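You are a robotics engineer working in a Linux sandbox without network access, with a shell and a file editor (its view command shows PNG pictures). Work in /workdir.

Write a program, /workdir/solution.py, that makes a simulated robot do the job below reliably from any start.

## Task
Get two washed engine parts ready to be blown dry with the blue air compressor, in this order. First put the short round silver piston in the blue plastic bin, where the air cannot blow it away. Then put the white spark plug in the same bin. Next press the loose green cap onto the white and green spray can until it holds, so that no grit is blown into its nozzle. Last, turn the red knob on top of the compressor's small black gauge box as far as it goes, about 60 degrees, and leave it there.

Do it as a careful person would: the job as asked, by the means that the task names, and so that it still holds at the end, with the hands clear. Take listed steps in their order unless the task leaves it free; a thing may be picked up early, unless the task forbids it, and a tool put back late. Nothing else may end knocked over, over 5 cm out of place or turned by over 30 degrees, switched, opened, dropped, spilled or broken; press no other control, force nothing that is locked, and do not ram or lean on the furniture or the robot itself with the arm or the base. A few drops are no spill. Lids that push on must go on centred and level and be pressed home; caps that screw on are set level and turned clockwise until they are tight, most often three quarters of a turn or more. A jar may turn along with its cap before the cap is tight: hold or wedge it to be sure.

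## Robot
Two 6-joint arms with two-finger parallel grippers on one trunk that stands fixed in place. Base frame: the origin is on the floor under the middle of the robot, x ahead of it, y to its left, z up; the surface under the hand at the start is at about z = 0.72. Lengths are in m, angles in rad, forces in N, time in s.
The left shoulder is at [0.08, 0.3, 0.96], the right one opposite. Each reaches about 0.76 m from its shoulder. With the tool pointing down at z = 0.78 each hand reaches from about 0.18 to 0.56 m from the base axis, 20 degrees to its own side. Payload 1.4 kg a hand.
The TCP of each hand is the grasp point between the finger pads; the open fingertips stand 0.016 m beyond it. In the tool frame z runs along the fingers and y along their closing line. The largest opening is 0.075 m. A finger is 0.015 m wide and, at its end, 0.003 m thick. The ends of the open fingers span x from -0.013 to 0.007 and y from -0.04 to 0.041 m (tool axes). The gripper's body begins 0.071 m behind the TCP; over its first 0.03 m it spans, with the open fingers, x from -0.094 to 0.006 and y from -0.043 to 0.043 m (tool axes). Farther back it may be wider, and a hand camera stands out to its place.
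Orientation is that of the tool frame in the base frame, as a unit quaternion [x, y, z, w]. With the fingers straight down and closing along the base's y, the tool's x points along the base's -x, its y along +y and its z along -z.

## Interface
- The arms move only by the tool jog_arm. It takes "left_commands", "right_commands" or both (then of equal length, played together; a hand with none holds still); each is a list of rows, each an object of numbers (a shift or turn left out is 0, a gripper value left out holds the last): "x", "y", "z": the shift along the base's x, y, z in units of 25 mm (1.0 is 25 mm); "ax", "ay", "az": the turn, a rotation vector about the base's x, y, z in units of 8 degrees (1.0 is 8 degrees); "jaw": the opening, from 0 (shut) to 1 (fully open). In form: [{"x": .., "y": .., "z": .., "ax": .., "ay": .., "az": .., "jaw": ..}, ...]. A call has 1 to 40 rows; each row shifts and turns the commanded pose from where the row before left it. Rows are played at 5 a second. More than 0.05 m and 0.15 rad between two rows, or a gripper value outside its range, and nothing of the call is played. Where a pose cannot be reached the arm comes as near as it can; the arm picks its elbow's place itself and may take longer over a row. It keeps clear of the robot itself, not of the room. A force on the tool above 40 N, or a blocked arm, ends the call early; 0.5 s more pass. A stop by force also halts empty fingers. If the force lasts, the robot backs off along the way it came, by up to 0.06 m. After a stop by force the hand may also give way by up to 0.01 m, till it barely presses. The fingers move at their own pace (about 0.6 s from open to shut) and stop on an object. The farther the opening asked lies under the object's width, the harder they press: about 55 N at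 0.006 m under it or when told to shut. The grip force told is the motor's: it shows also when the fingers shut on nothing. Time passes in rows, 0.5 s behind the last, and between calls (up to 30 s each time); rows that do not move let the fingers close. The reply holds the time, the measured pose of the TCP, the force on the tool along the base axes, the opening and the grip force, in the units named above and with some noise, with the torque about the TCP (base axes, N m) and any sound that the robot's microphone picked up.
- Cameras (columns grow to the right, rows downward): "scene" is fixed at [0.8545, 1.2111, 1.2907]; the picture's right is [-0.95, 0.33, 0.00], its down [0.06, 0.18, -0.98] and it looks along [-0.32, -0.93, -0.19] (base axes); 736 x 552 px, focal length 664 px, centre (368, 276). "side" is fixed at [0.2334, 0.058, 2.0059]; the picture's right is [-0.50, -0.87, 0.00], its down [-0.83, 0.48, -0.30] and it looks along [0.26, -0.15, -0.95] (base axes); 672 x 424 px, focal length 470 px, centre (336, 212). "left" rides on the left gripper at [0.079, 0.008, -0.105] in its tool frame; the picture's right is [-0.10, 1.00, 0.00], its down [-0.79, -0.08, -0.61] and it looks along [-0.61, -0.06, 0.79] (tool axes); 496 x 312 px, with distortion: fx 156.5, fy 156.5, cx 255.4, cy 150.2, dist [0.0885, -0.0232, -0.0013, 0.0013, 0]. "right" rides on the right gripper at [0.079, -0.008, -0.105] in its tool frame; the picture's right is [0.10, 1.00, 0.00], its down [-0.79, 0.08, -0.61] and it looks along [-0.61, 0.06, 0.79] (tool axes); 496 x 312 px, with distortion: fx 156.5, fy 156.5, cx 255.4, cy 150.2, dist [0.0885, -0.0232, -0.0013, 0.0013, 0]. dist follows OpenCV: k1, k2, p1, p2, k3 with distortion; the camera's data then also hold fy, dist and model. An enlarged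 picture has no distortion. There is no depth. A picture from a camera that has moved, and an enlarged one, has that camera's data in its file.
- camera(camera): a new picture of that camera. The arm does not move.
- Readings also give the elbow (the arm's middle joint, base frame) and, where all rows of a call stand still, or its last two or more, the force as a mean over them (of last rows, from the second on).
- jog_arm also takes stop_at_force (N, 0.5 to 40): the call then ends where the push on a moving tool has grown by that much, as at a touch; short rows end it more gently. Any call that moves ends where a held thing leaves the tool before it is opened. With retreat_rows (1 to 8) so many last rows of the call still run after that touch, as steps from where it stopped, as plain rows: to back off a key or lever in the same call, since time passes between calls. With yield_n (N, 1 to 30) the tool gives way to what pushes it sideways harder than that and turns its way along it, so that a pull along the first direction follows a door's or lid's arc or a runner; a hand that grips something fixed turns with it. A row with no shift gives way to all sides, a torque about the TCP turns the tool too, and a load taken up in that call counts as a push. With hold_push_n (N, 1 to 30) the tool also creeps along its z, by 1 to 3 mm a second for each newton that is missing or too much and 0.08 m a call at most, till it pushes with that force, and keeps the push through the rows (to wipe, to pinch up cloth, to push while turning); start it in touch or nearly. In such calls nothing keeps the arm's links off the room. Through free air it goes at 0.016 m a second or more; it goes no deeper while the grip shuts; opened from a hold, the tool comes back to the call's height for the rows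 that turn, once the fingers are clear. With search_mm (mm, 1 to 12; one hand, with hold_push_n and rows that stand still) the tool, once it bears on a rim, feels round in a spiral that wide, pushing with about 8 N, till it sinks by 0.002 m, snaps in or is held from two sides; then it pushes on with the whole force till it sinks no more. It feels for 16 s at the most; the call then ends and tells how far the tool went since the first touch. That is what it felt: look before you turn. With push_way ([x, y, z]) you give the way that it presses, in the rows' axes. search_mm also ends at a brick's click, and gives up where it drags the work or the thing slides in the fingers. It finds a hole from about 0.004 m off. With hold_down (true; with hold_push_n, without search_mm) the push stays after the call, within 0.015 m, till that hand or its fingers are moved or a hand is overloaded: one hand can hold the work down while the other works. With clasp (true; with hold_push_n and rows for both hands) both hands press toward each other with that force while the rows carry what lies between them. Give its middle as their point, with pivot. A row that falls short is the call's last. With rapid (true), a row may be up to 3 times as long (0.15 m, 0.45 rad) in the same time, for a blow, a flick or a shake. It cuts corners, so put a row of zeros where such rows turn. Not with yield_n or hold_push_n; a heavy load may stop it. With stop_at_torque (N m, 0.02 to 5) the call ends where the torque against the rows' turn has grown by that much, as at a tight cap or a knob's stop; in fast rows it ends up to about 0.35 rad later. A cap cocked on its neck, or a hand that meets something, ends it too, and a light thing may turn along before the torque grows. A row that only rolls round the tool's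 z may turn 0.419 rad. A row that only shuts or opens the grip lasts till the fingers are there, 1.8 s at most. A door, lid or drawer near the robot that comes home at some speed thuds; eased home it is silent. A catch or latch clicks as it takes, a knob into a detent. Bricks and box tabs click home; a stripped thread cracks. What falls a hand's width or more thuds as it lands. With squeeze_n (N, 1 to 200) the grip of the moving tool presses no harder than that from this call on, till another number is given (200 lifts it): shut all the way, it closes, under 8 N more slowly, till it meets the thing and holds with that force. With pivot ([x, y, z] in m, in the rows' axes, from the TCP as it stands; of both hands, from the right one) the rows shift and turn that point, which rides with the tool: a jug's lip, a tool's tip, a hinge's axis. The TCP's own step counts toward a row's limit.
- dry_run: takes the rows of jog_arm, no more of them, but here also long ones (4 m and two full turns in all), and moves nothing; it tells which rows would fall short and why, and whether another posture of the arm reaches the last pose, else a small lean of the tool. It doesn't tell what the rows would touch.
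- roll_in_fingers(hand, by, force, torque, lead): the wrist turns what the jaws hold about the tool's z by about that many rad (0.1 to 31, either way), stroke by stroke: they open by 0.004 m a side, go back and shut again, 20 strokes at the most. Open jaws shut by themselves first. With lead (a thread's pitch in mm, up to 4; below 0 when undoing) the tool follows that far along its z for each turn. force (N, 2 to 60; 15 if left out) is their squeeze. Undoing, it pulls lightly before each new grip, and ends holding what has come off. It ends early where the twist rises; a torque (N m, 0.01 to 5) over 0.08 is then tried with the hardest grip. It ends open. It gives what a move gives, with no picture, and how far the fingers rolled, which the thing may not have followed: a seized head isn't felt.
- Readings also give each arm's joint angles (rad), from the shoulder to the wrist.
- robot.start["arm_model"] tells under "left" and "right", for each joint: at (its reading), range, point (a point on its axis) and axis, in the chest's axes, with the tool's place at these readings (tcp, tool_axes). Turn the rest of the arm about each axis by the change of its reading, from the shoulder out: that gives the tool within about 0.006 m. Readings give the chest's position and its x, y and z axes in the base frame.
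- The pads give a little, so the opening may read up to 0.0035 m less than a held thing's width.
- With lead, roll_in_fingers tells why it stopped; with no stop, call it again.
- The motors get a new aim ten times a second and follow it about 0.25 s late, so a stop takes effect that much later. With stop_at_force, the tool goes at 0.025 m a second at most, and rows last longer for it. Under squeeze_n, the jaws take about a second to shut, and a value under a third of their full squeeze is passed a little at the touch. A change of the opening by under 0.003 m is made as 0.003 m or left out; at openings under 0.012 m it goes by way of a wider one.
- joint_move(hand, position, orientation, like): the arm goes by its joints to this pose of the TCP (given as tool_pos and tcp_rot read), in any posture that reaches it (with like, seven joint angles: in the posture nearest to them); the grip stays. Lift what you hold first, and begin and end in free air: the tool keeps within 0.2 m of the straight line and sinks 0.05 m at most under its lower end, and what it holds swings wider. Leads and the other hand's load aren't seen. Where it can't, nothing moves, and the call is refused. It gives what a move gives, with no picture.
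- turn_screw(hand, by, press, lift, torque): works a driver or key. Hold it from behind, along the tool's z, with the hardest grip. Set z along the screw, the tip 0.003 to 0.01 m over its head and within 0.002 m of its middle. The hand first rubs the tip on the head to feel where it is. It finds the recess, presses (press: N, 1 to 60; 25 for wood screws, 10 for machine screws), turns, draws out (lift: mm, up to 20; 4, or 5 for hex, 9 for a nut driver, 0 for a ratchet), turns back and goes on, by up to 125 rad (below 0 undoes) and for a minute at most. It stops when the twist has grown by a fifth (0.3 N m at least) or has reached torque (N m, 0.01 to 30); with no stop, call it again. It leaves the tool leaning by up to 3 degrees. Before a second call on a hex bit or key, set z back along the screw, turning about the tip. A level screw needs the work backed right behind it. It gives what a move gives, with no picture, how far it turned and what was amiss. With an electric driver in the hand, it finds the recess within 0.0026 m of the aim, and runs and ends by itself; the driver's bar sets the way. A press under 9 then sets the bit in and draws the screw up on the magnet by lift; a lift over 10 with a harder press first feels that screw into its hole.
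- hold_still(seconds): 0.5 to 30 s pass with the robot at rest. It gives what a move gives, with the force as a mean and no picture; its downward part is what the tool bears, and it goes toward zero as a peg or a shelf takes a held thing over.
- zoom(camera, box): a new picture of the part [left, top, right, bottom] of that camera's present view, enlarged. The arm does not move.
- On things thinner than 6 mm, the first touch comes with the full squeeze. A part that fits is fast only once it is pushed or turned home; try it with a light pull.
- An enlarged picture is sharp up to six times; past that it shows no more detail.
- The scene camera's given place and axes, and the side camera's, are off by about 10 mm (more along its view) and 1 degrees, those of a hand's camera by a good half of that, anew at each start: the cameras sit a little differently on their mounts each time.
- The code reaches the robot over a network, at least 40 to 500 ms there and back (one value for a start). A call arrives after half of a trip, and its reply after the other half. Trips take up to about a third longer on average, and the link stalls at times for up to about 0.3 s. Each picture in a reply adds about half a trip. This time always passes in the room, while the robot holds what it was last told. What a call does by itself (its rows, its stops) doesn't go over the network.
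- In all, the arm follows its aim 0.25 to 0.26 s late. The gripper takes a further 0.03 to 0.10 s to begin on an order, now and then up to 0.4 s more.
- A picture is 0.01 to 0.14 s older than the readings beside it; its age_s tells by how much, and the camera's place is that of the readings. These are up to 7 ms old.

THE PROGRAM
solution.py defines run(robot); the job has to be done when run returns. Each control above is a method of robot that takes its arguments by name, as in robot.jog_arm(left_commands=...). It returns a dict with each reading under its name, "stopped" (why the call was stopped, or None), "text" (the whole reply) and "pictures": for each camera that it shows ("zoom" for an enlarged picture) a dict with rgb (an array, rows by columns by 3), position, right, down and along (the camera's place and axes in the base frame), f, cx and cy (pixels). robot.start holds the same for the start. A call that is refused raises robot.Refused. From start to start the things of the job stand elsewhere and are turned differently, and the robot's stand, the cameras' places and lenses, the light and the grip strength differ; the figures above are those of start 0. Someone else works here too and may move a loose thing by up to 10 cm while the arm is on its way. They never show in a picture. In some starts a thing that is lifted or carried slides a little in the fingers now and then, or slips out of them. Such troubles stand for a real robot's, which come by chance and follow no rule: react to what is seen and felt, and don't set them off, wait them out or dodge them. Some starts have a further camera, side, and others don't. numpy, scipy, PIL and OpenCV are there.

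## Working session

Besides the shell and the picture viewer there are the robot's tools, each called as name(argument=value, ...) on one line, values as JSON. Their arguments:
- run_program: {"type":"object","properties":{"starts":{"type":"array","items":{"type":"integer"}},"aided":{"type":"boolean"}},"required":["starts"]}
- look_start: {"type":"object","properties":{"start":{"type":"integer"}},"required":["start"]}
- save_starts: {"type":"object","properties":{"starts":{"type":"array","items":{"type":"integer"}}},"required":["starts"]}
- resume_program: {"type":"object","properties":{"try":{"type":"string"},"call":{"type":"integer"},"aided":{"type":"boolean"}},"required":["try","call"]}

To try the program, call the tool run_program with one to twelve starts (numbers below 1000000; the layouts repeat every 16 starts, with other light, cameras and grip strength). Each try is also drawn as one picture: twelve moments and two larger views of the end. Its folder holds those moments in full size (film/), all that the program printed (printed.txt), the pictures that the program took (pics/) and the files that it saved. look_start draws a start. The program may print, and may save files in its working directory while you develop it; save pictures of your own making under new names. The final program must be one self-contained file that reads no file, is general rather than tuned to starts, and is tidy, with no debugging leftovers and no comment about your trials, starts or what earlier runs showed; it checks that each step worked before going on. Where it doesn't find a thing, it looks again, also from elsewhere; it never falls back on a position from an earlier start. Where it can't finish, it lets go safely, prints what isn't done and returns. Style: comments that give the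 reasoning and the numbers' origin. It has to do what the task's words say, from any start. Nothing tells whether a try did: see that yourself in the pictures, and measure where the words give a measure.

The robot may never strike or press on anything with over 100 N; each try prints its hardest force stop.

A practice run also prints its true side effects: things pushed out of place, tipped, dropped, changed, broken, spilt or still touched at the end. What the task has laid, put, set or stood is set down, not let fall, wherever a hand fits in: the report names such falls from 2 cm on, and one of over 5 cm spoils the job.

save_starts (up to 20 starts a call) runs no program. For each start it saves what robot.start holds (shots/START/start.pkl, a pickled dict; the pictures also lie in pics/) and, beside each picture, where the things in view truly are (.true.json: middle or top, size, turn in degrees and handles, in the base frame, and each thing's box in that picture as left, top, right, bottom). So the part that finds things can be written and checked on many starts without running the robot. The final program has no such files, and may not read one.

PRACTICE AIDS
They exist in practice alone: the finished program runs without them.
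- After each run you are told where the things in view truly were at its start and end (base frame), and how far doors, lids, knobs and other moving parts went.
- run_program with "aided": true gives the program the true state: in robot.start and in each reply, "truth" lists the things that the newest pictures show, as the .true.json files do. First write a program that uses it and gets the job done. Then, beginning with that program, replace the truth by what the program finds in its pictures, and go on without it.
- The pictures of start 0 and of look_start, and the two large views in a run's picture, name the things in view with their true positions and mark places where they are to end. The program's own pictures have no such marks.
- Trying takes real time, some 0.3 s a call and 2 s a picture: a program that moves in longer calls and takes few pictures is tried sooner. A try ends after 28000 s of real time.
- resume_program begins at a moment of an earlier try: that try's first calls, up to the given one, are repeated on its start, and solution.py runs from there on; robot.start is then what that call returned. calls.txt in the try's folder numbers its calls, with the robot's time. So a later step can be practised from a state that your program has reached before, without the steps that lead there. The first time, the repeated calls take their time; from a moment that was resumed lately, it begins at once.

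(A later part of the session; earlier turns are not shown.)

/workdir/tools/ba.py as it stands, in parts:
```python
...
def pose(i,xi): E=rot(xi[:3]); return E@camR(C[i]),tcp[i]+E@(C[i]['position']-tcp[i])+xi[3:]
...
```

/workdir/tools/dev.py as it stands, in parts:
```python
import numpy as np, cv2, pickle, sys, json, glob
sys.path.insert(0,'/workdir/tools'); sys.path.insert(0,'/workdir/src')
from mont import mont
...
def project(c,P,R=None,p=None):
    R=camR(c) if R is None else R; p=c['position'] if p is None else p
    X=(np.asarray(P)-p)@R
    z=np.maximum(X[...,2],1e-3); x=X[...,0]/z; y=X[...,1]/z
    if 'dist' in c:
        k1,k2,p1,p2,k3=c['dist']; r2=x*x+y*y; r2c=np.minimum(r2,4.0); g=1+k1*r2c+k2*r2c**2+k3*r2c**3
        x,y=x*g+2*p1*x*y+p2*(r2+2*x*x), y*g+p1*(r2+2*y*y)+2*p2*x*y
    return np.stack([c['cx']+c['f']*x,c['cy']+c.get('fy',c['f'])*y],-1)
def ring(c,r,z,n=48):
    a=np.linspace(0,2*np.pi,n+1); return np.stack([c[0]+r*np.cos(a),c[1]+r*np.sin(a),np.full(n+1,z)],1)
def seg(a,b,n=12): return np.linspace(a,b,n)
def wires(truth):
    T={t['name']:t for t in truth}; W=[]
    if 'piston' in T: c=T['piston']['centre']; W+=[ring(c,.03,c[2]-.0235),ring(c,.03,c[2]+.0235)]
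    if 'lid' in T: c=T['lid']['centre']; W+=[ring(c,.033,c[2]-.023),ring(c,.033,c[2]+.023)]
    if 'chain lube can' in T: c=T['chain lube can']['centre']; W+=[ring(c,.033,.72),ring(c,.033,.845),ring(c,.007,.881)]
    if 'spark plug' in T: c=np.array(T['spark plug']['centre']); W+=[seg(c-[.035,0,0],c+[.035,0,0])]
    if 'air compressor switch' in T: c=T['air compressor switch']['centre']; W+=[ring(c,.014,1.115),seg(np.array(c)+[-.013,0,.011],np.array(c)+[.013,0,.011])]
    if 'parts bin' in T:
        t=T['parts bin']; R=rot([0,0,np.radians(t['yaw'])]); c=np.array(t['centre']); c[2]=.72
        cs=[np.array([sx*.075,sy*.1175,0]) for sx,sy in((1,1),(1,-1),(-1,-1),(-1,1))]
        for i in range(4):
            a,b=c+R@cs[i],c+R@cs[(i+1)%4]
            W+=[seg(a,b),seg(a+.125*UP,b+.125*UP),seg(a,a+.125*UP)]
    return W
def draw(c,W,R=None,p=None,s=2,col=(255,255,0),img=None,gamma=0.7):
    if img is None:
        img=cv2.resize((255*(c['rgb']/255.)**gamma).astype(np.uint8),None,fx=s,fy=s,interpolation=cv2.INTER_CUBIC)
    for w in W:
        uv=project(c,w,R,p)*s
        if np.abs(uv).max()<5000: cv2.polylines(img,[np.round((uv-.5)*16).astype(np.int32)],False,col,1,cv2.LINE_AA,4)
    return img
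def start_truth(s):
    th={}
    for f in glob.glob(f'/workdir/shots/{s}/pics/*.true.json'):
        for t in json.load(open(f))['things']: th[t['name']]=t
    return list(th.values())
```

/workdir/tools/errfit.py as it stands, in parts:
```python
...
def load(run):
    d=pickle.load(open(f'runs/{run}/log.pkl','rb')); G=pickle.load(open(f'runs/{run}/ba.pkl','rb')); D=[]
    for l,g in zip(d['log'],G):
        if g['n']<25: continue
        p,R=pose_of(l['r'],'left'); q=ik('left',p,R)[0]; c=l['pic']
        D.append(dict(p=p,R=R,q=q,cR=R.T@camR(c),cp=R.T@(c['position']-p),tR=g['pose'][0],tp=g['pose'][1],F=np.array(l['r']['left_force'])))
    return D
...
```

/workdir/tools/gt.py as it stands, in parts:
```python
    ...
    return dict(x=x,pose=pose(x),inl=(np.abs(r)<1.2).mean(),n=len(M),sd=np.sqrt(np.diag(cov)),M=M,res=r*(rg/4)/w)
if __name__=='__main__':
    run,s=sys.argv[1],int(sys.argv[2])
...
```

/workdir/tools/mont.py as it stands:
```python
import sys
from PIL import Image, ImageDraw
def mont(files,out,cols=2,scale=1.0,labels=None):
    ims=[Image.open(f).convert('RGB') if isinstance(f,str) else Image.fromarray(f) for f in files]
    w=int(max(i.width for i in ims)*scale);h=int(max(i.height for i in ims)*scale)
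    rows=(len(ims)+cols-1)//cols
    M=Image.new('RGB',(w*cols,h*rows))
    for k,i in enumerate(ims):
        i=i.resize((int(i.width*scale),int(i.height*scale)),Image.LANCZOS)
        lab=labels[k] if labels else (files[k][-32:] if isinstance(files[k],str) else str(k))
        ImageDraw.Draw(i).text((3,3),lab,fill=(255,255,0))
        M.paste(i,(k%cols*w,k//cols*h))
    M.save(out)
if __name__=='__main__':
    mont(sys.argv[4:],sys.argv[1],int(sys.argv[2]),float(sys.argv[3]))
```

View /workdir/view/a.png

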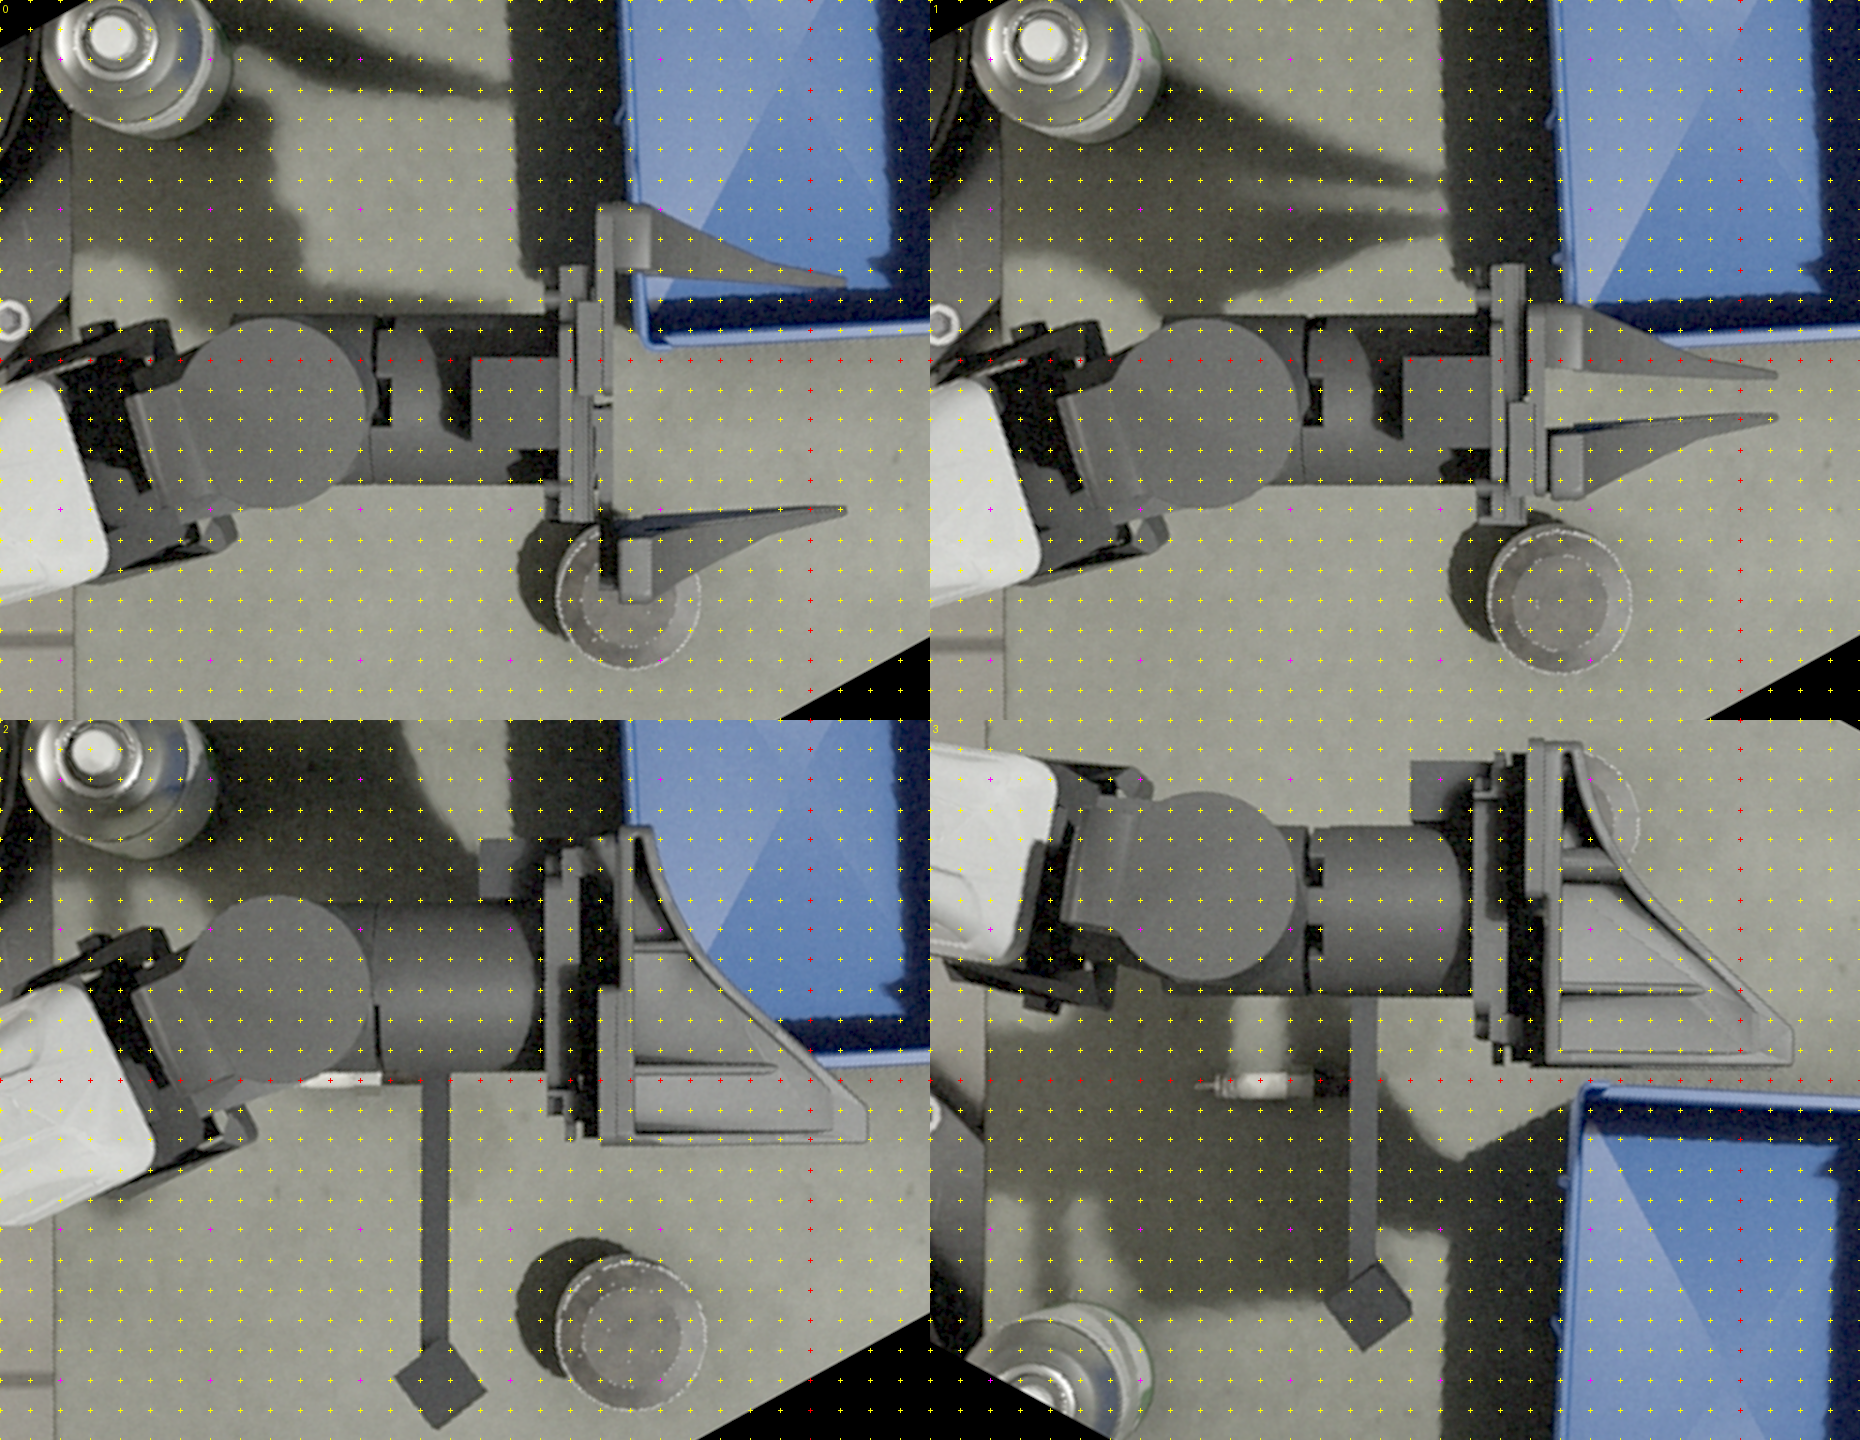

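```bash
cd /workdir
python3 - <<'E'
import sys; sys.path.insert(0,'tools')
from dev import *
def ortho(c,O,U,V,k=1500,w=900,h=900,knob=None):
    u,v=np.meshgrid((np.arange(w)-w/2)/k,(np.arange(h)-h/2)/k)
    X=O+u[...,None]*U+v[...,None]*V; uv=project(c,X).astype(np.float32)-.5
    return cv2.remap(c['rgb'],uv[...,0],uv[...,1],cv2.INTER_CUBIC)
def box(c,h): 
    c=np.array(c);h=np.array(h); P=[c+h*[a,b,d] for a in(-1,1) for b in(-1,1) for d in(-1,1)]
    return [seg(P[i],P[j],2) for i in range(8) for j in range(i) if bin(i^j).count('1')==1]
def ringy(c,r): a=np.linspace(0,6.283,40); return np.array(c)+np.stack([r*np.cos(a),0*a,r*np.sin(a)],1)
def ringx(c,r): a=np.linspace(0,6.283,40); return np.array(c)+np.stack([0*a,r*np.cos(a),r*np.sin(a)],1)
ims=[]
for run,cam in (('005_start11','scene'),('005_start5','scene'),('005_start5','side'),('005_start8','side')):
    d=pickle.load(open(f'runs/{run}/log.pkl','rb')); c=dict(d['z'][cam,'air compressor']); K=np.array(d['T']['air compressor switch']['centre'])
    f=c['rgb'].astype(float); red=(f[...,0]>2.2*f[...,1])&(f[...,0]>70); uv0=project(c,K); ys,xs=np.nonzero(red); m=np.hypot(xs-uv0[0],ys-uv0[1])<50
    off=np.array([xs[m].mean(),ys[m].mean()])+.5-uv0; c['cx']+=off[0]; c['cy']+=off[1]
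    A=K+[.008,0,-.195]
    W=box(K+[0,0,-.056],[.036,.036,.044])+box(K+[.008,-.175,.005],[.085,.11,.085])+[ringy(A+[0,-.02,0],.115),ringy(A+[0,-.36,0],.115),seg(A,A+[0,.085,0],2),ring(A+[0,-.03,0],.115,A[2])]
    W+=[ringx(K+[.008+s*x,-.07,-.341],.065) for s in(-1,1) for x in(.135,.095)]+[ringx(K+[-.052,0,-.05],.022)]
    ims.append(draw(c,W,s=1.3,gamma=.5))
mont(ims,'view/a.png',2,1)
E
```

```text
(no output)
```

View /workdir/view/a.png

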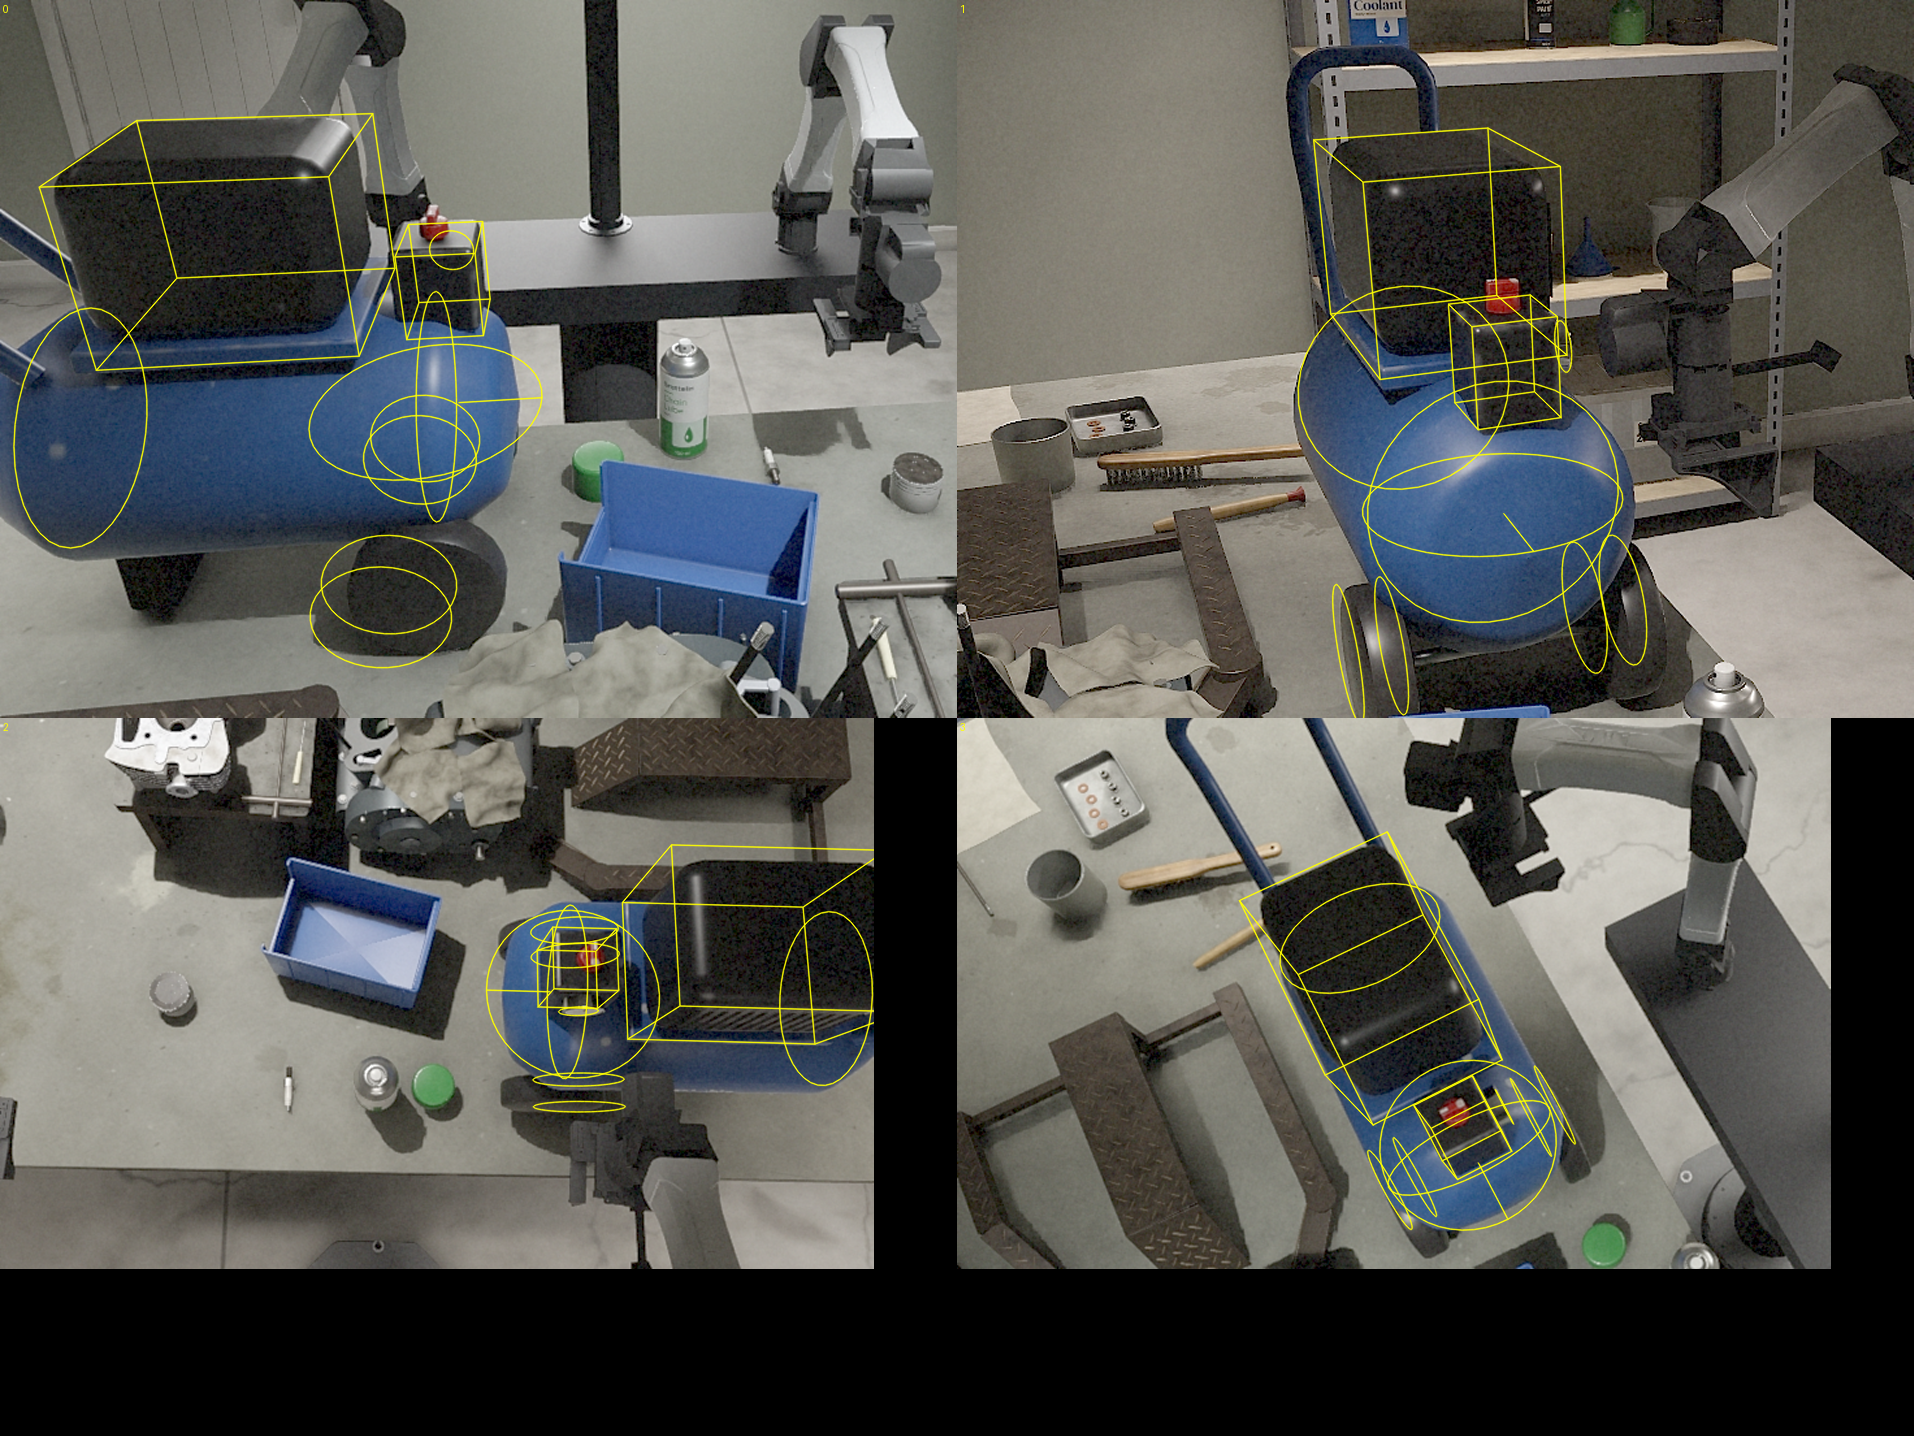

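```bash
cd /workdir
cat > src/a_geometry.py <<'E'
import cv2
import numpy as np
from scipy import ndimage, sparse
from scipy.optimize import least_squares, minimize
from scipy.sparse.linalg import spsolve
from scipy.spatial.transform import Rotation

X, Y, Z = np.eye(3)
BENCH = 0.72  # height of the bench top, from the task


# ---------------------------------------------------------------- geometry
# A pose is a pair (position, rotation matrix); most functions take stacks of them.

def unit(v):
    return v / np.maximum(np.linalg.norm(v, axis=-1, keepdims=True), 1e-12)


def rot(vector):
    return Rotation.from_rotvec(vector).as_matrix()


def rotvec(matrix):
    return Rotation.from_matrix(matrix).as_rotvec()


def about(axis, angle):
    """Rotation(s) about the coordinate axis 0, 1 or 2."""
    angle = np.asarray(angle, float)
    i, j = (axis + 1) % 3, (axis + 2) % 3
    R = np.zeros(angle.shape + (3, 3))
    R[..., axis, axis] = 1
    R[..., i, i] = R[..., j, j] = np.cos(angle)
    R[..., j, i] = np.sin(angle)
    R[..., i, j] = -R[..., j, i]
    return R


def apply(R, v):
    return (R @ np.asarray(v)[..., None])[..., 0]


def compose(a, b):
    return a[0] + apply(a[1], b[0]), a[1] @ b[1]


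def inverse(a):
    R = np.swapaxes(a[1], -1, -2)
    return -apply(R, a[0]), R


def attitude(heading, lean, bank=0.0):
    """The tool pointing down, swung forward by lean, banked, then turned to a heading."""
    return about(2, heading) @ about(0, bank) @ about(1, np.pi - np.asarray(lean))


def length(*parts):
    return np.sqrt(sum(p * p for p in parts))


def outside(*excess):
    """Signed distance from a shape, given by how far a point exceeds each of its extents."""
    return length(*[np.maximum(e, 0) for e in excess]) + np.minimum(np.maximum.reduce(excess), 0)


def from_box(P, centre, half, rounding=0.0):
    return outside(*[np.abs(P[..., i] - centre[i]) - (half[i] - rounding) for i in range(3)]) - rounding


def from_cylinder(P, radius, low, high, axis=2, rounding=0.0):
    return outside(length(P[..., axis - 1], P[..., axis - 2]) - (radius - rounding),
                   np.abs(P[..., axis] - (low + high) / 2) - ((high - low) / 2 - rounding)) - rounding


# ---------------------------------------------------------------- the arm
# Link sizes as in robot.start["arm_model"]. Joints: base yaw, shoulder, elbow, wrist pitch,
# wrist swing, roll; the three pitch angles add up to the tool's angle from straight up.

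BASE = {'left': np.array([0.06, 0.3, 0.96]), 'right': np.array([0.06, -0.3, 0.96])}
SHOULDER, UPPER_ARM, FOREARM, FOREARM_BEND, WRIST_LINK = 0.02, 0.264, 0.2522, 0.2404, 0.074
WRIST = np.array([-0.044, 0, -0.1663])  # where the last two axes meet, in the tool frame
# The joint ranges less 0.1 rad for the joints' offsets. The elbow stays 0.3 rad short of
# straight, where it would no longer follow a pose smoothly.
Q_LOW = np.array([-1.4, -1.43, FOREARM_BEND + 0.3, -1.43, -1.43, -1.95])
Q_HIGH = np.array([1.4, 1.95, 2.95, 1.43, 1.43, 1.95])


def chain(side, q):
    """Elbow, wrist pitch joint and tool pose at the joint angles q."""
    yaw, upper = q[..., 0], q[..., 1]
    fore, pitch = upper + q[..., 2] - FOREARM_BEND, upper + q[..., 2] + q[..., 3]
    out = np.stack([np.cos(yaw), np.sin(yaw), 0 * yaw], -1)

    def link(size, angle):
        return size * (np.sin(angle)[..., None] * out + np.cos(angle)[..., None] * Z)

    elbow = BASE[side] + SHOULDER * out + link(UPPER_ARM, upper)
    wrist = elbow + link(FOREARM, fore)
    R = about(2, yaw) @ about(1, pitch) @ about(0, q[..., 4]) @ about(2, q[..., 5])
    return elbow, wrist, (wrist + link(WRIST_LINK, pitch) - R @ WRIST, R)


def forward(side, q):
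    return chain(side, q)[2]


def joints_for(side, pose):
    """Joint angles for a tool pose. Out of reach, the elbow's angle runs on below straight."""
    w = pose[0] + pose[1] @ WRIST - BASE[side]
    yaw = np.arctan2(w[..., 1], w[..., 0])
    M = about(2, -yaw) @ pose[1]
    pitch = np.arctan2(M[..., 0, 2], M[..., 2, 2]) % (2 * np.pi)
    out = np.hypot(w[..., 0], w[..., 1]) - SHOULDER - WRIST_LINK * np.sin(pitch)
    up = w[..., 2] - WRIST_LINK * np.cos(pitch)
    cosine = (out ** 2 + up ** 2 - UPPER_ARM ** 2 - FOREARM ** 2) / (2 * UPPER_ARM * FOREARM)
    bend = np.arccos(np.clip(cosine, -1, 1))
    upper = np.arctan2(out, up) - np.arctan2(FOREARM * np.sin(bend), UPPER_ARM + FOREARM * np.cos(bend))
    elbow = bend + FOREARM_BEND
    return np.stack([yaw, upper, elbow - 3 * np.maximum(cosine - 1, 0), pitch - upper - elbow,
                     -np.arcsin(np.clip(M[..., 1, 2], -1, 1)), np.arctan2(M[..., 1, 0], M[..., 1, 1])], -1)


def beyond_range(q):
    return (np.maximum(Q_LOW - q, 0) + np.maximum(q - Q_HIGH, 0)).sum(-1)


def beads(corners, radius, spacing=0.009):
    """Spheres (x, y, z, radius) strung along a line through the corners."""
    corners = np.array(corners, float)
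    runs = [np.linspace(a, b, int(np.ceil(np.linalg.norm(b - a) / spacing)), endpoint=False)
            for a, b in zip(corners, corners[1:])]
    points = np.concatenate(runs + [corners[-1:]])
    return np.c_[points, np.full(len(points), radius)]


def hand_spheres(side, opening):
    """The hand as spheres in the tool frame, measured in enlarged pictures of it."""
    parts = []
    for s in (-1, 1):
        def at(x, thickness, z):
            return x, s * (opening / 2 + thickness), z
        # A finger is a right triangle that thickens from 3 mm at its tip to 28 mm at its base.
        parts += [beads([at(.006, .026, -.068), at(.006, .026, -.056), at(.006, .009, -.02), at(.006, .0015, .014),
                         at(-.006, .0015, .014), at(-.05, .012, -.036), at(-.096, .026, -.057),
                         at(-.096, .026, -.068), at(.006, .026, -.068)], .002),
                  beads([at(.006, .002, -.056), at(.006, .002, .005)], .002),
                  beads([at(-.096, .002, -.057), at(-.05, .002, -.036), at(-.014, .002, .005)], .002)]
    parts.append(beads([(-.002, -.034, -.079), (-.002, .034, -.079), (-.086, .034, -.079),
                        (-.086, -.034, -.079), (-.002, -.034, -.079)], .009, .014))      # rail plate
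    parts.append(beads([(-.044, 0, -.09), (-.044, 0, -.19)], .03, .02))                  # motors
    parts.append(beads([(-.08, 0, -.1)], .018))
    camera_y = 0.008 if side == 'left' else -0.008
    parts.append(beads([(-.01, camera_y, -.125), (.07, camera_y, -.125)], .006))         # stalk
    parts.append(beads([(.088, camera_y, -.123)], .018))                                 # camera
    return np.concatenate(parts)


def arm_spheres(side, q, carried):
    """Centres and radii of spheres round the arm's links and those carried in the tool frame."""
    elbow, wrist, (p, R) = chain(side, q)
    centres = [wrist + (elbow - wrist) * t for t in np.linspace(0, 1, 7)]
    centres += [BASE[side] + (elbow - BASE[side]) * t for t in (0.5, 0.75)]
    # The wrist's swing motor stands out at right angles to the tool and does not roll with it.
    swing_axis = R @ about(2, -q[..., 5]) @ X
    centres += [p + R @ WRIST - swing_axis * d for d in (0.04, 0.065)]
    centres = np.stack(centres, -2)
    hand = p[..., None, :] + carried[:, :3] @ np.swapaxes(R, -1, -2)
    return np.concatenate([hand, centres], -2), np.r_[carried[:, 3], np.full(centres.shape[-2], 0.042)]


# ---------------------------------------------------------------- the things
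# Sizes are measured in enlarged pictures. The frame of a thing that stands lies in the middle of
# its foot. The bin's low, open end lies at its -y. The plug's frame is in its middle, with x
# toward the thread. The compressor's frame is in the middle of its knob, with x along the knob's
# ridge before the turn and y toward the tank's wheeled end.

PISTON_R, PISTON_H = 0.030, 0.047
CAP_R, CAP_H = 0.0326, 0.046
CAN_R, CAN_H = 0.0328, 0.1615
PLUG_R = 0.008
BIN_HALF, BIN_H, BIN_SILL, BIN_FLOOR = (0.0725, 0.1175), 0.125, 0.065, 0.004


def from_bin(P):
    x, y, z = np.abs(P[..., 0]), P[..., 1], P[..., 2]
    side = outside(np.abs(x - 0.0712) - 0.003, np.abs(y) - BIN_HALF[1], z - BIN_H)
    back = outside(x - BIN_HALF[0], np.abs(y - 0.1115) - 0.006, z - BIN_H)  # with its stacking lip
    sill = outside(x - BIN_HALF[0], np.abs(y + 0.1155) - 0.003, z - BIN_SILL)
    posts = outside(np.abs(x - 0.0655) - 0.007, np.abs(y + 0.1155) - 0.002, z - BIN_H)
    return np.minimum.reduce([side, back, sill, posts])


def from_compressor(P):
    return np.minimum.reduce([
        from_box(P, (.004, .004, -.056), (.037, .037, .044), .006),               # gauge box
        from_cylinder(P - (0, .004, -.05), .024, -.053, 0, 0),                    # gauge
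        from_box(P, (.008, -.18, 0), (.085, .11, .085), .015),                    # motor
        from_cylinder(P - (.008, 0, -.195), .119, -.42, .069, 1, .055),           # tank
        from_cylinder(P - (.008, -.017, -.336), .073, -.137, .137, 0, .008)])     # wheels


SHAPES = {
    'piston': lambda P: from_cylinder(P, PISTON_R, 0, PISTON_H),
    'cap': lambda P: from_cylinder(P, CAP_R, 0, CAP_H, rounding=0.002),
    'can': lambda P: np.minimum.reduce([from_cylinder(P, CAN_R, 0, 0.128), from_cylinder(P, 0.028, 0.1, 0.147, 2, 0.016),
                                        from_cylinder(P, 0.009, 0.1, CAN_H)]),
    'plug': lambda P: from_cylinder(P, PLUG_R, -0.035, 0.035, 0),
    'bin': from_bin,
    'knob': lambda P: from_cylinder(P, 0.014, -0.013, 0.013),
    'compressor': from_compressor,
}


def from_thing(name, pose, P):
    return SHAPES[name]((P - pose[0]) @ pose[1])
E
cat > tools/feas.py <<'E'
import sys,time; sys.path.insert(0,'/workdir/tools')
from dev import start_truth
exec(open('/workdir/src/a_geometry.py').read())
np.set_printoptions(precision=3,suppress=True,linewidth=160)
def world(s):
    T={t['name']:t for t in start_truth(s)}; o={}
    for k,n in (('cap','lid'),('piston','piston'),('can','chain lube can'),('bin','parts bin')):
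        o[k]=(np.array([*T[n]['centre'][:2],BENCH]),about(2,np.radians(T[n]['yaw'])))
    o['plug']=(np.array(T['spark plug']['centre']),np.eye(3)); o['compressor']=(np.array(T['air compressor switch']['centre']),np.eye(3)); return o
def clearance(side,q,car,W,names):
    C,r=arm_spheres(side,q,car); return np.min([(from_thing(n,W[n],C)-r).min(-1) for n in names],0),(C[...,2]-r).min(-1)-BENCH
def cem(cost,lo,hi,pre,n=1500,it=7,rng=np.random.default_rng(0)):
    lo,hi=np.array(lo,float),np.array(hi,float); x=rng.uniform(lo,hi,(40000,len(lo))); x=x[np.argsort(pre(x),kind='stable')[:n]]; c=cost(x); sp=(hi-lo)*.12
    for i in range(it):
        k=np.argsort(c)[:max(5,40-6*i)]; y=np.clip(x[rng.choice(k,500)]+rng.normal(size=(500,len(lo)))*sp*rng.uniform(.2,1,(500,1)),lo,hi); x=np.r_[x[k],y]; c=np.r_[c[k],cost(y)]; sp=sp*.75
    return x[c.argmin()],c.min()
d=np.radians
def study(s,side='left'):
    W=world(s); out=''
    ring=np.concatenate([beads([(.027*np.cos(a),.027*np.sin(a),z) for a in np.linspace(0,6.283,17)],.003,1) for z in(.003,.044)])
    for name in ('piston','plug'):
        def poses(x):
            if name=='piston':
                Rt=about(2,x[:,2])@about(0,x[:,3])@about(1,x[:,4]); G=(np.array([0,0,.044]),attitude(0,x[:,5])); tilt=np.arccos(Rt[:,2,2]); low=.03*np.sin(tilt)
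                fall=x[:,6]+low+.0235*(np.cos(tilt)-1); sp=ring
            else:
                Rt=about(2,x[:,2])@about(1,x[:,4])@about(0,x[:,3]*4); G=(np.c_[x[:,7],0*x[:,7],0*x[:,7]+.009],attitude(0,x[:,5])); tilt=np.abs(x[:,4]); low=.008+.03*np.sin(tilt); fall=x[:,6]+low-.008; sp=beads([(-.03,0,0),(.03,0,0)],.006)
            p=W['bin'][0]+np.c_[x[:,0],x[:,1],low+x[:,6]+.004]@W['bin'][1].T
            return (p,Rt),compose((p,Rt),G),fall,tilt,sp
        def ev(x):
            th,tool,fall,tilt,sp=poses(x); q=joints_for(side,tool)
            cl,fl=clearance(side,q,hand_spheres(side,.068 if name=='piston' else .025),W,['bin','can','compressor'])
            P=th[0][:,None]+sp[:,:3]@np.swapaxes(th[1],1,2); cl=np.minimum(cl,(from_thing('bin',W['bin'],P)-sp[:,3]).min(-1))
            return q,cl,fl,fall,tilt
        def cost(x):
            q,cl,fl,fall,tilt=ev(x); return fall/.01+(tilt/d(20))**2+(np.maximum(.014-cl,0)/.004)**2+beyond_range(q)*100+(np.maximum(.005-fl,0)/.003)**2
        pre=lambda x:beyond_range(joints_for(side,poses(x)[1]))
        x,c=cem(cost,[-.04 if name=='piston' else -.055,-.08,-np.pi,-d(20),-d(20),d(-20),0,-.015],[.04 if name=='piston' else .055,.08,np.pi,d(20),d(20),d(50),.06,.015],pre,it=12)
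        q,cl,fl,fall,tilt=ev(x[None])
        out+='%s fall %2.0f clr %2.0f tilt %2.0f lean %3.0f head %4.0f bank %3.0f xy(%3.0f %3.0f) elb %.2f | '%(name,fall[0]*1e3,cl[0]*1e3,np.degrees(tilt[0]),np.degrees(x[5]),np.degrees(x[2]),np.degrees(x[3])*(4 if name=='plug' else 1),x[0]*1e3,x[1]*1e3,q[0,2])
    print(s,out,flush=True)
if __name__=='__main__':
    for s in map(int,sys.argv[1:]): study(s)
E
export OMP_NUM_THREADS=1 OPENBLAS_NUM_THREADS=1; time (python3 tools/feas.py 0 1 2 3 4 5 6 7 > /tmp/f1 & python3 tools/feas.py 8 9 10 11 12 13 14 15 > /tmp/f2; wait); cat /tmp/f1 /tmp/f2
```

```text
0 piston fall  3 clr 14 tilt  5 lean  33 head   17 bank  -4 xy( -4  23) elb 0.56 | plug fall  0 clr 14 tilt  0 lean  47 head  -71 bank   0 xy( -8 -44) elb 1.22 | 
1 piston fall  8 clr 13 tilt 17 lean  36 head  -98 bank  17 xy(  1  -4) elb 0.55 | plug fall 15 clr 13 tilt  3 lean  17 head  -20 bank  -3 xy( -2  45) elb 0.56 | 
2 piston fall 49 clr 13 tilt  3 lean  38 head   -1 bank  -3 xy(  0  44) elb 0.54 | plug fall 34 clr 13 tilt  5 lean  43 head  -12 bank  -6 xy( -3  35) elb 0.54 | 
3 piston fall  1 clr 13 tilt  3 lean  37 head  -40 bank   2 xy(  3 -39) elb 0.55 | plug fall 25 clr 13 tilt  6 lean  26 head  -41 bank  20 xy(-12 -22) elb 0.55 | 
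4 piston fall 25 clr 13 tilt 15 lean  44 head    3 bank -12 xy( 25 -24) elb 0.55 | plug fall 42 clr 13 tilt  3 lean  24 head  -75 bank  36 xy( 33  58) elb 0.55 | 
5 piston fall 23 clr 12 tilt 17 lean  47 head  -14 bank  13 xy(-26 -63) elb 0.56 | plug fall 57 clr 14 tilt  7 lean  50 head  -17 bank  19 xy(-15 -63) elb 0.57 | 
6 piston fall  1 clr 14 tilt  3 lean  29 head    1 bank   2 xy(  6 -13) elb 0.56 | plug fall  9 clr 14 tilt  6 lean  -8 head  -98 bank  22 xy( 27  55) elb 0.55 | 
7 piston fall  0 clr 14 tilt  0 lean  33 head    7 bank   0 xy(  1  10) elb 1.10 | plug fall  2 clr 15 tilt  2 lean  -8 head   92 bank  -7 xy(  0 -22) elb 0.55 | 
8 piston fall  0 clr 16 tilt  0 lean  27 head    1 bank   0 xy(  6 -40) elb 1.23 | plug fall  0 clr 15 tilt  0 lean  45 head  -82 bank   0 xy(  2 -29) elb 1.16 | 
9 piston fall 17 clr 13 tilt 17 lean  33 head  -69 bank  11 xy(-20   5) elb 0.54 | plug fall 31 clr 14 tilt  1 lean  33 head  -81 bank  25 xy( -1   4) elb 0.58 | 
10 piston fall  0 clr 14 tilt  0 lean  30 head   18 bank   0 xy( -2 -43) elb 0.68 | plug fall  1 clr 15 tilt  1 lean  28 head  -65 bank   0 xy( -9 -53) elb 0.56 | 
11 piston fall  1 clr 15 tilt  2 lean  34 head  -19 bank   2 xy(  1 -19) elb 0.56 | plug fall 27 clr 14 tilt  0 lean  35 head  -20 bank   2 xy( -8  24) elb 0.61 | 
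12 piston fall 44 clr 13 tilt 12 lean  42 head   11 bank -12 xy( -7  18) elb 0.55 | plug fall 38 clr 14 tilt  5 lean  42 head  -85 bank  27 xy( -2   4) elb 0.56 | 
13 piston fall  0 clr 14 tilt  0 lean  34 head  -21 bank   0 xy(  1  21) elb 0.65 | plug fall  6 clr 14 tilt  4 lean  43 head  -89 bank  22 xy( 36 -62) elb 0.54 | 
14 piston fall  0 clr 14 tilt  1 lean  34 head  -93 bank   1 xy(  1 -29) elb 0.57 | plug fall  0 clr 14 tilt  1 lean  35 head  -17 bank  -0 xy( -5 -43) elb 1.59 | 
15 piston fall  3 clr 13 tilt  3 lean  37 head  -64 bank   3 xy(  4 -34) elb 0.73 | plug fall  0 clr 18 tilt  0 lean  45 head   23 bank   0 xy( -7 -20) elb 0.84 | 
real	0m4.968s
user	0m9.026s
sys	0m0.455s
```

```bash
cd /workdir; export OMP_NUM_THREADS=1 OPENBLAS_NUM_THREADS=1
sed -i 's/np.maximum(.014-cl,0)\/.004/np.maximum(CL-cl,0)\/.002/; s/^d=np.radians/d=np.radians\nimport os\nCL=float(os.environ.get("CL",.014)); Q_LOW[2]=FOREARM_BEND+float(os.environ.get("EB",.3)); SIDE=os.environ.get("SIDE","left")/; s/def study(s,side=.left.)/def study(s,side=SIDE)/; s/,pre,it=12)/,pre,n=6000,it=25)/; s/max(5,40-6\*i)/max(5,100-6*i)/; s/sp=sp\*.75/sp=sp*.87/' tools/feas.py
(CL=.008 EB=.3 python3 tools/feas.py 1 2 3 4 5 9 11 12 > /tmp/f1 & CL=.008 EB=.12 python3 tools/feas.py 1 2 3 4 5 9 11 12 > /tmp/f2; wait; SIDE=right CL=.008 EB=.2 python3 tools/feas.py  2 4 5 9 12 > /tmp/f3); cat /tmp/f1; echo; cat /tmp/f2; echo; cat /tmp/f3
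```

```text
1 piston fall  7 clr  8 tilt 13 lean  42 head  -88 bank  12 xy(  7   6) elb 0.58 | plug fall  4 clr  8 tilt  2 lean  -1 head -114 bank  19 xy( 24  15) elb 0.55 | 
2 piston fall 29 clr  8 tilt  5 lean  39 head  -27 bank   5 xy( -4  25) elb 0.55 | plug fall 19 clr  8 tilt  3 lean  32 head  -11 bank  -0 xy( 14  54) elb 0.55 | 
3 piston fall  0 clr  9 tilt  0 lean  41 head  -36 bank   0 xy(  5 -32) elb 0.62 | plug fall  5 clr 14 tilt  1 lean  40 head   30 bank -20 xy( 34 -54) elb 0.54 | 
4 piston fall  6 clr  8 tilt 13 lean  45 head   -1 bank -12 xy( 11 -31) elb 0.55 | plug fall 32 clr  8 tilt  6 lean  35 head    9 bank -22 xy(  9  -6) elb 0.54 | 
5 piston fall 12 clr  8 tilt  8 lean  48 head  -17 bank  -0 xy(-20 -24) elb 0.54 | plug fall 36 clr  8 tilt  5 lean  48 head  -14 bank  -3 xy( -7 -57) elb 0.54 | 
9 piston fall  5 clr  8 tilt  9 lean  47 head  -72 bank   9 xy( -9  11) elb 0.59 | plug fall 16 clr  8 tilt  1 lean  28 head  -80 bank  25 xy(  4   3) elb 0.54 | 
11 piston fall  0 clr 10 tilt  0 lean  38 head  -16 bank  -0 xy(  5 -45) elb 0.61 | plug fall 11 clr  8 tilt  1 lean  32 head  -19 bank   3 xy(-20   0) elb 0.57 | 
12 piston fall 32 clr  7 tilt 10 lean  48 head   12 bank  -9 xy( -2  21) elb 0.56 | plug fall 16 clr  8 tilt 10 lean  34 head  -85 bank  32 xy( 12  -1) elb 0.55 | 

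1 piston fall  6 clr  7 tilt 14 lean  25 head  -31 bank -12 xy(-29  35) elb 0.77 | plug fall  6 clr  8 tilt  1 lean  16 head  -30 bank   7 xy( 15  62) elb 0.36 | 
2 piston fall 14 clr  7 tilt 14 lean  27 head  -26 bank  -4 xy(-20  22) elb 0.46 | plug fall 18 clr  8 tilt  1 lean  33 head  -11 bank  -0 xy( 12  61) elb 0.37 | 
3 piston fall  0 clr  9 tilt  0 lean  38 head  -28 bank  -0 xy(  6 -39) elb 0.46 | plug fall 10 clr  8 tilt  1 lean  30 head  -40 bank  11 xy(-12 -46) elb 0.38 | 
4 piston fall  5 clr  8 tilt 10 lean  44 head   -0 bank  -9 xy( 12 -29) elb 0.38 | plug fall 31 clr  8 tilt  6 lean  32 head   15 bank -22 xy( 12   6) elb 0.42 | 
5 piston fall  7 clr  8 tilt  2 lean  50 head  -16 bank  -1 xy(-13 -39) elb 0.36 | plug fall 32 clr  8 tilt  6 lean  46 head  -15 bank  -2 xy( -5 -54) elb 0.36 | 
9 piston fall  6 clr  8 tilt  8 lean  41 head  -70 bank   2 xy(-17  23) elb 0.38 | plug fall 15 clr  8 tilt  0 lean  29 head  -80 bank  22 xy( -0   8) elb 0.39 | 
11 piston fall  0 clr 11 tilt  0 lean  36 head   -8 bank   0 xy(  3  23) elb 0.54 | plug fall  9 clr  8 tilt  4 lean  26 head  -19 bank   4 xy(-20  34) elb 0.37 | 
12 piston fall 19 clr  7 tilt  6 lean  39 head  -21 bank  -2 xy(-17  22) elb 0.66 | plug fall 14 clr  8 tilt 11 lean  35 head  -87 bank  30 xy( 11   2) elb 0.37 | 

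2 piston fall 37 clr  8 tilt 19 lean  50 head   55 bank -18 xy(  8  -4) elb 0.44 | plug fall 43 clr  8 tilt 14 lean  29 head   82 bank -38 xy( -3  -8) elb 0.46 | 
4 piston fall 15 clr  8 tilt  9 lean  48 head    4 bank  -2 xy( 24 -54) elb 0.44 | plug fall 41 clr  8 tilt 10 lean  47 head    3 bank   7 xy( 11 -30) elb 0.45 | 
5 piston fall 47 clr  8 tilt 20 lean  50 head   10 bank  17 xy(-13  -5) elb 0.44 | plug fall 52 clr  8 tilt 13 lean  42 head  -17 bank  31 xy( -0  10) elb 0.44 | 
9 piston fall  6 clr  7 tilt 12 lean  49 head   23 bank   6 xy( 17  44) elb 0.74 | plug fall 15 clr  8 tilt  2 lean  34 head   10 bank  -2 xy(-19  58) elb 0.46 | 
12 piston fall 28 clr  7 tilt  8 lean  47 head   12 bank   8 xy( 26  25) elb 0.65 | plug fall 27 clr  8 tilt  6 lean  30 head   -6 bank  13 xy(  4  28) elb 0.48 | 
```

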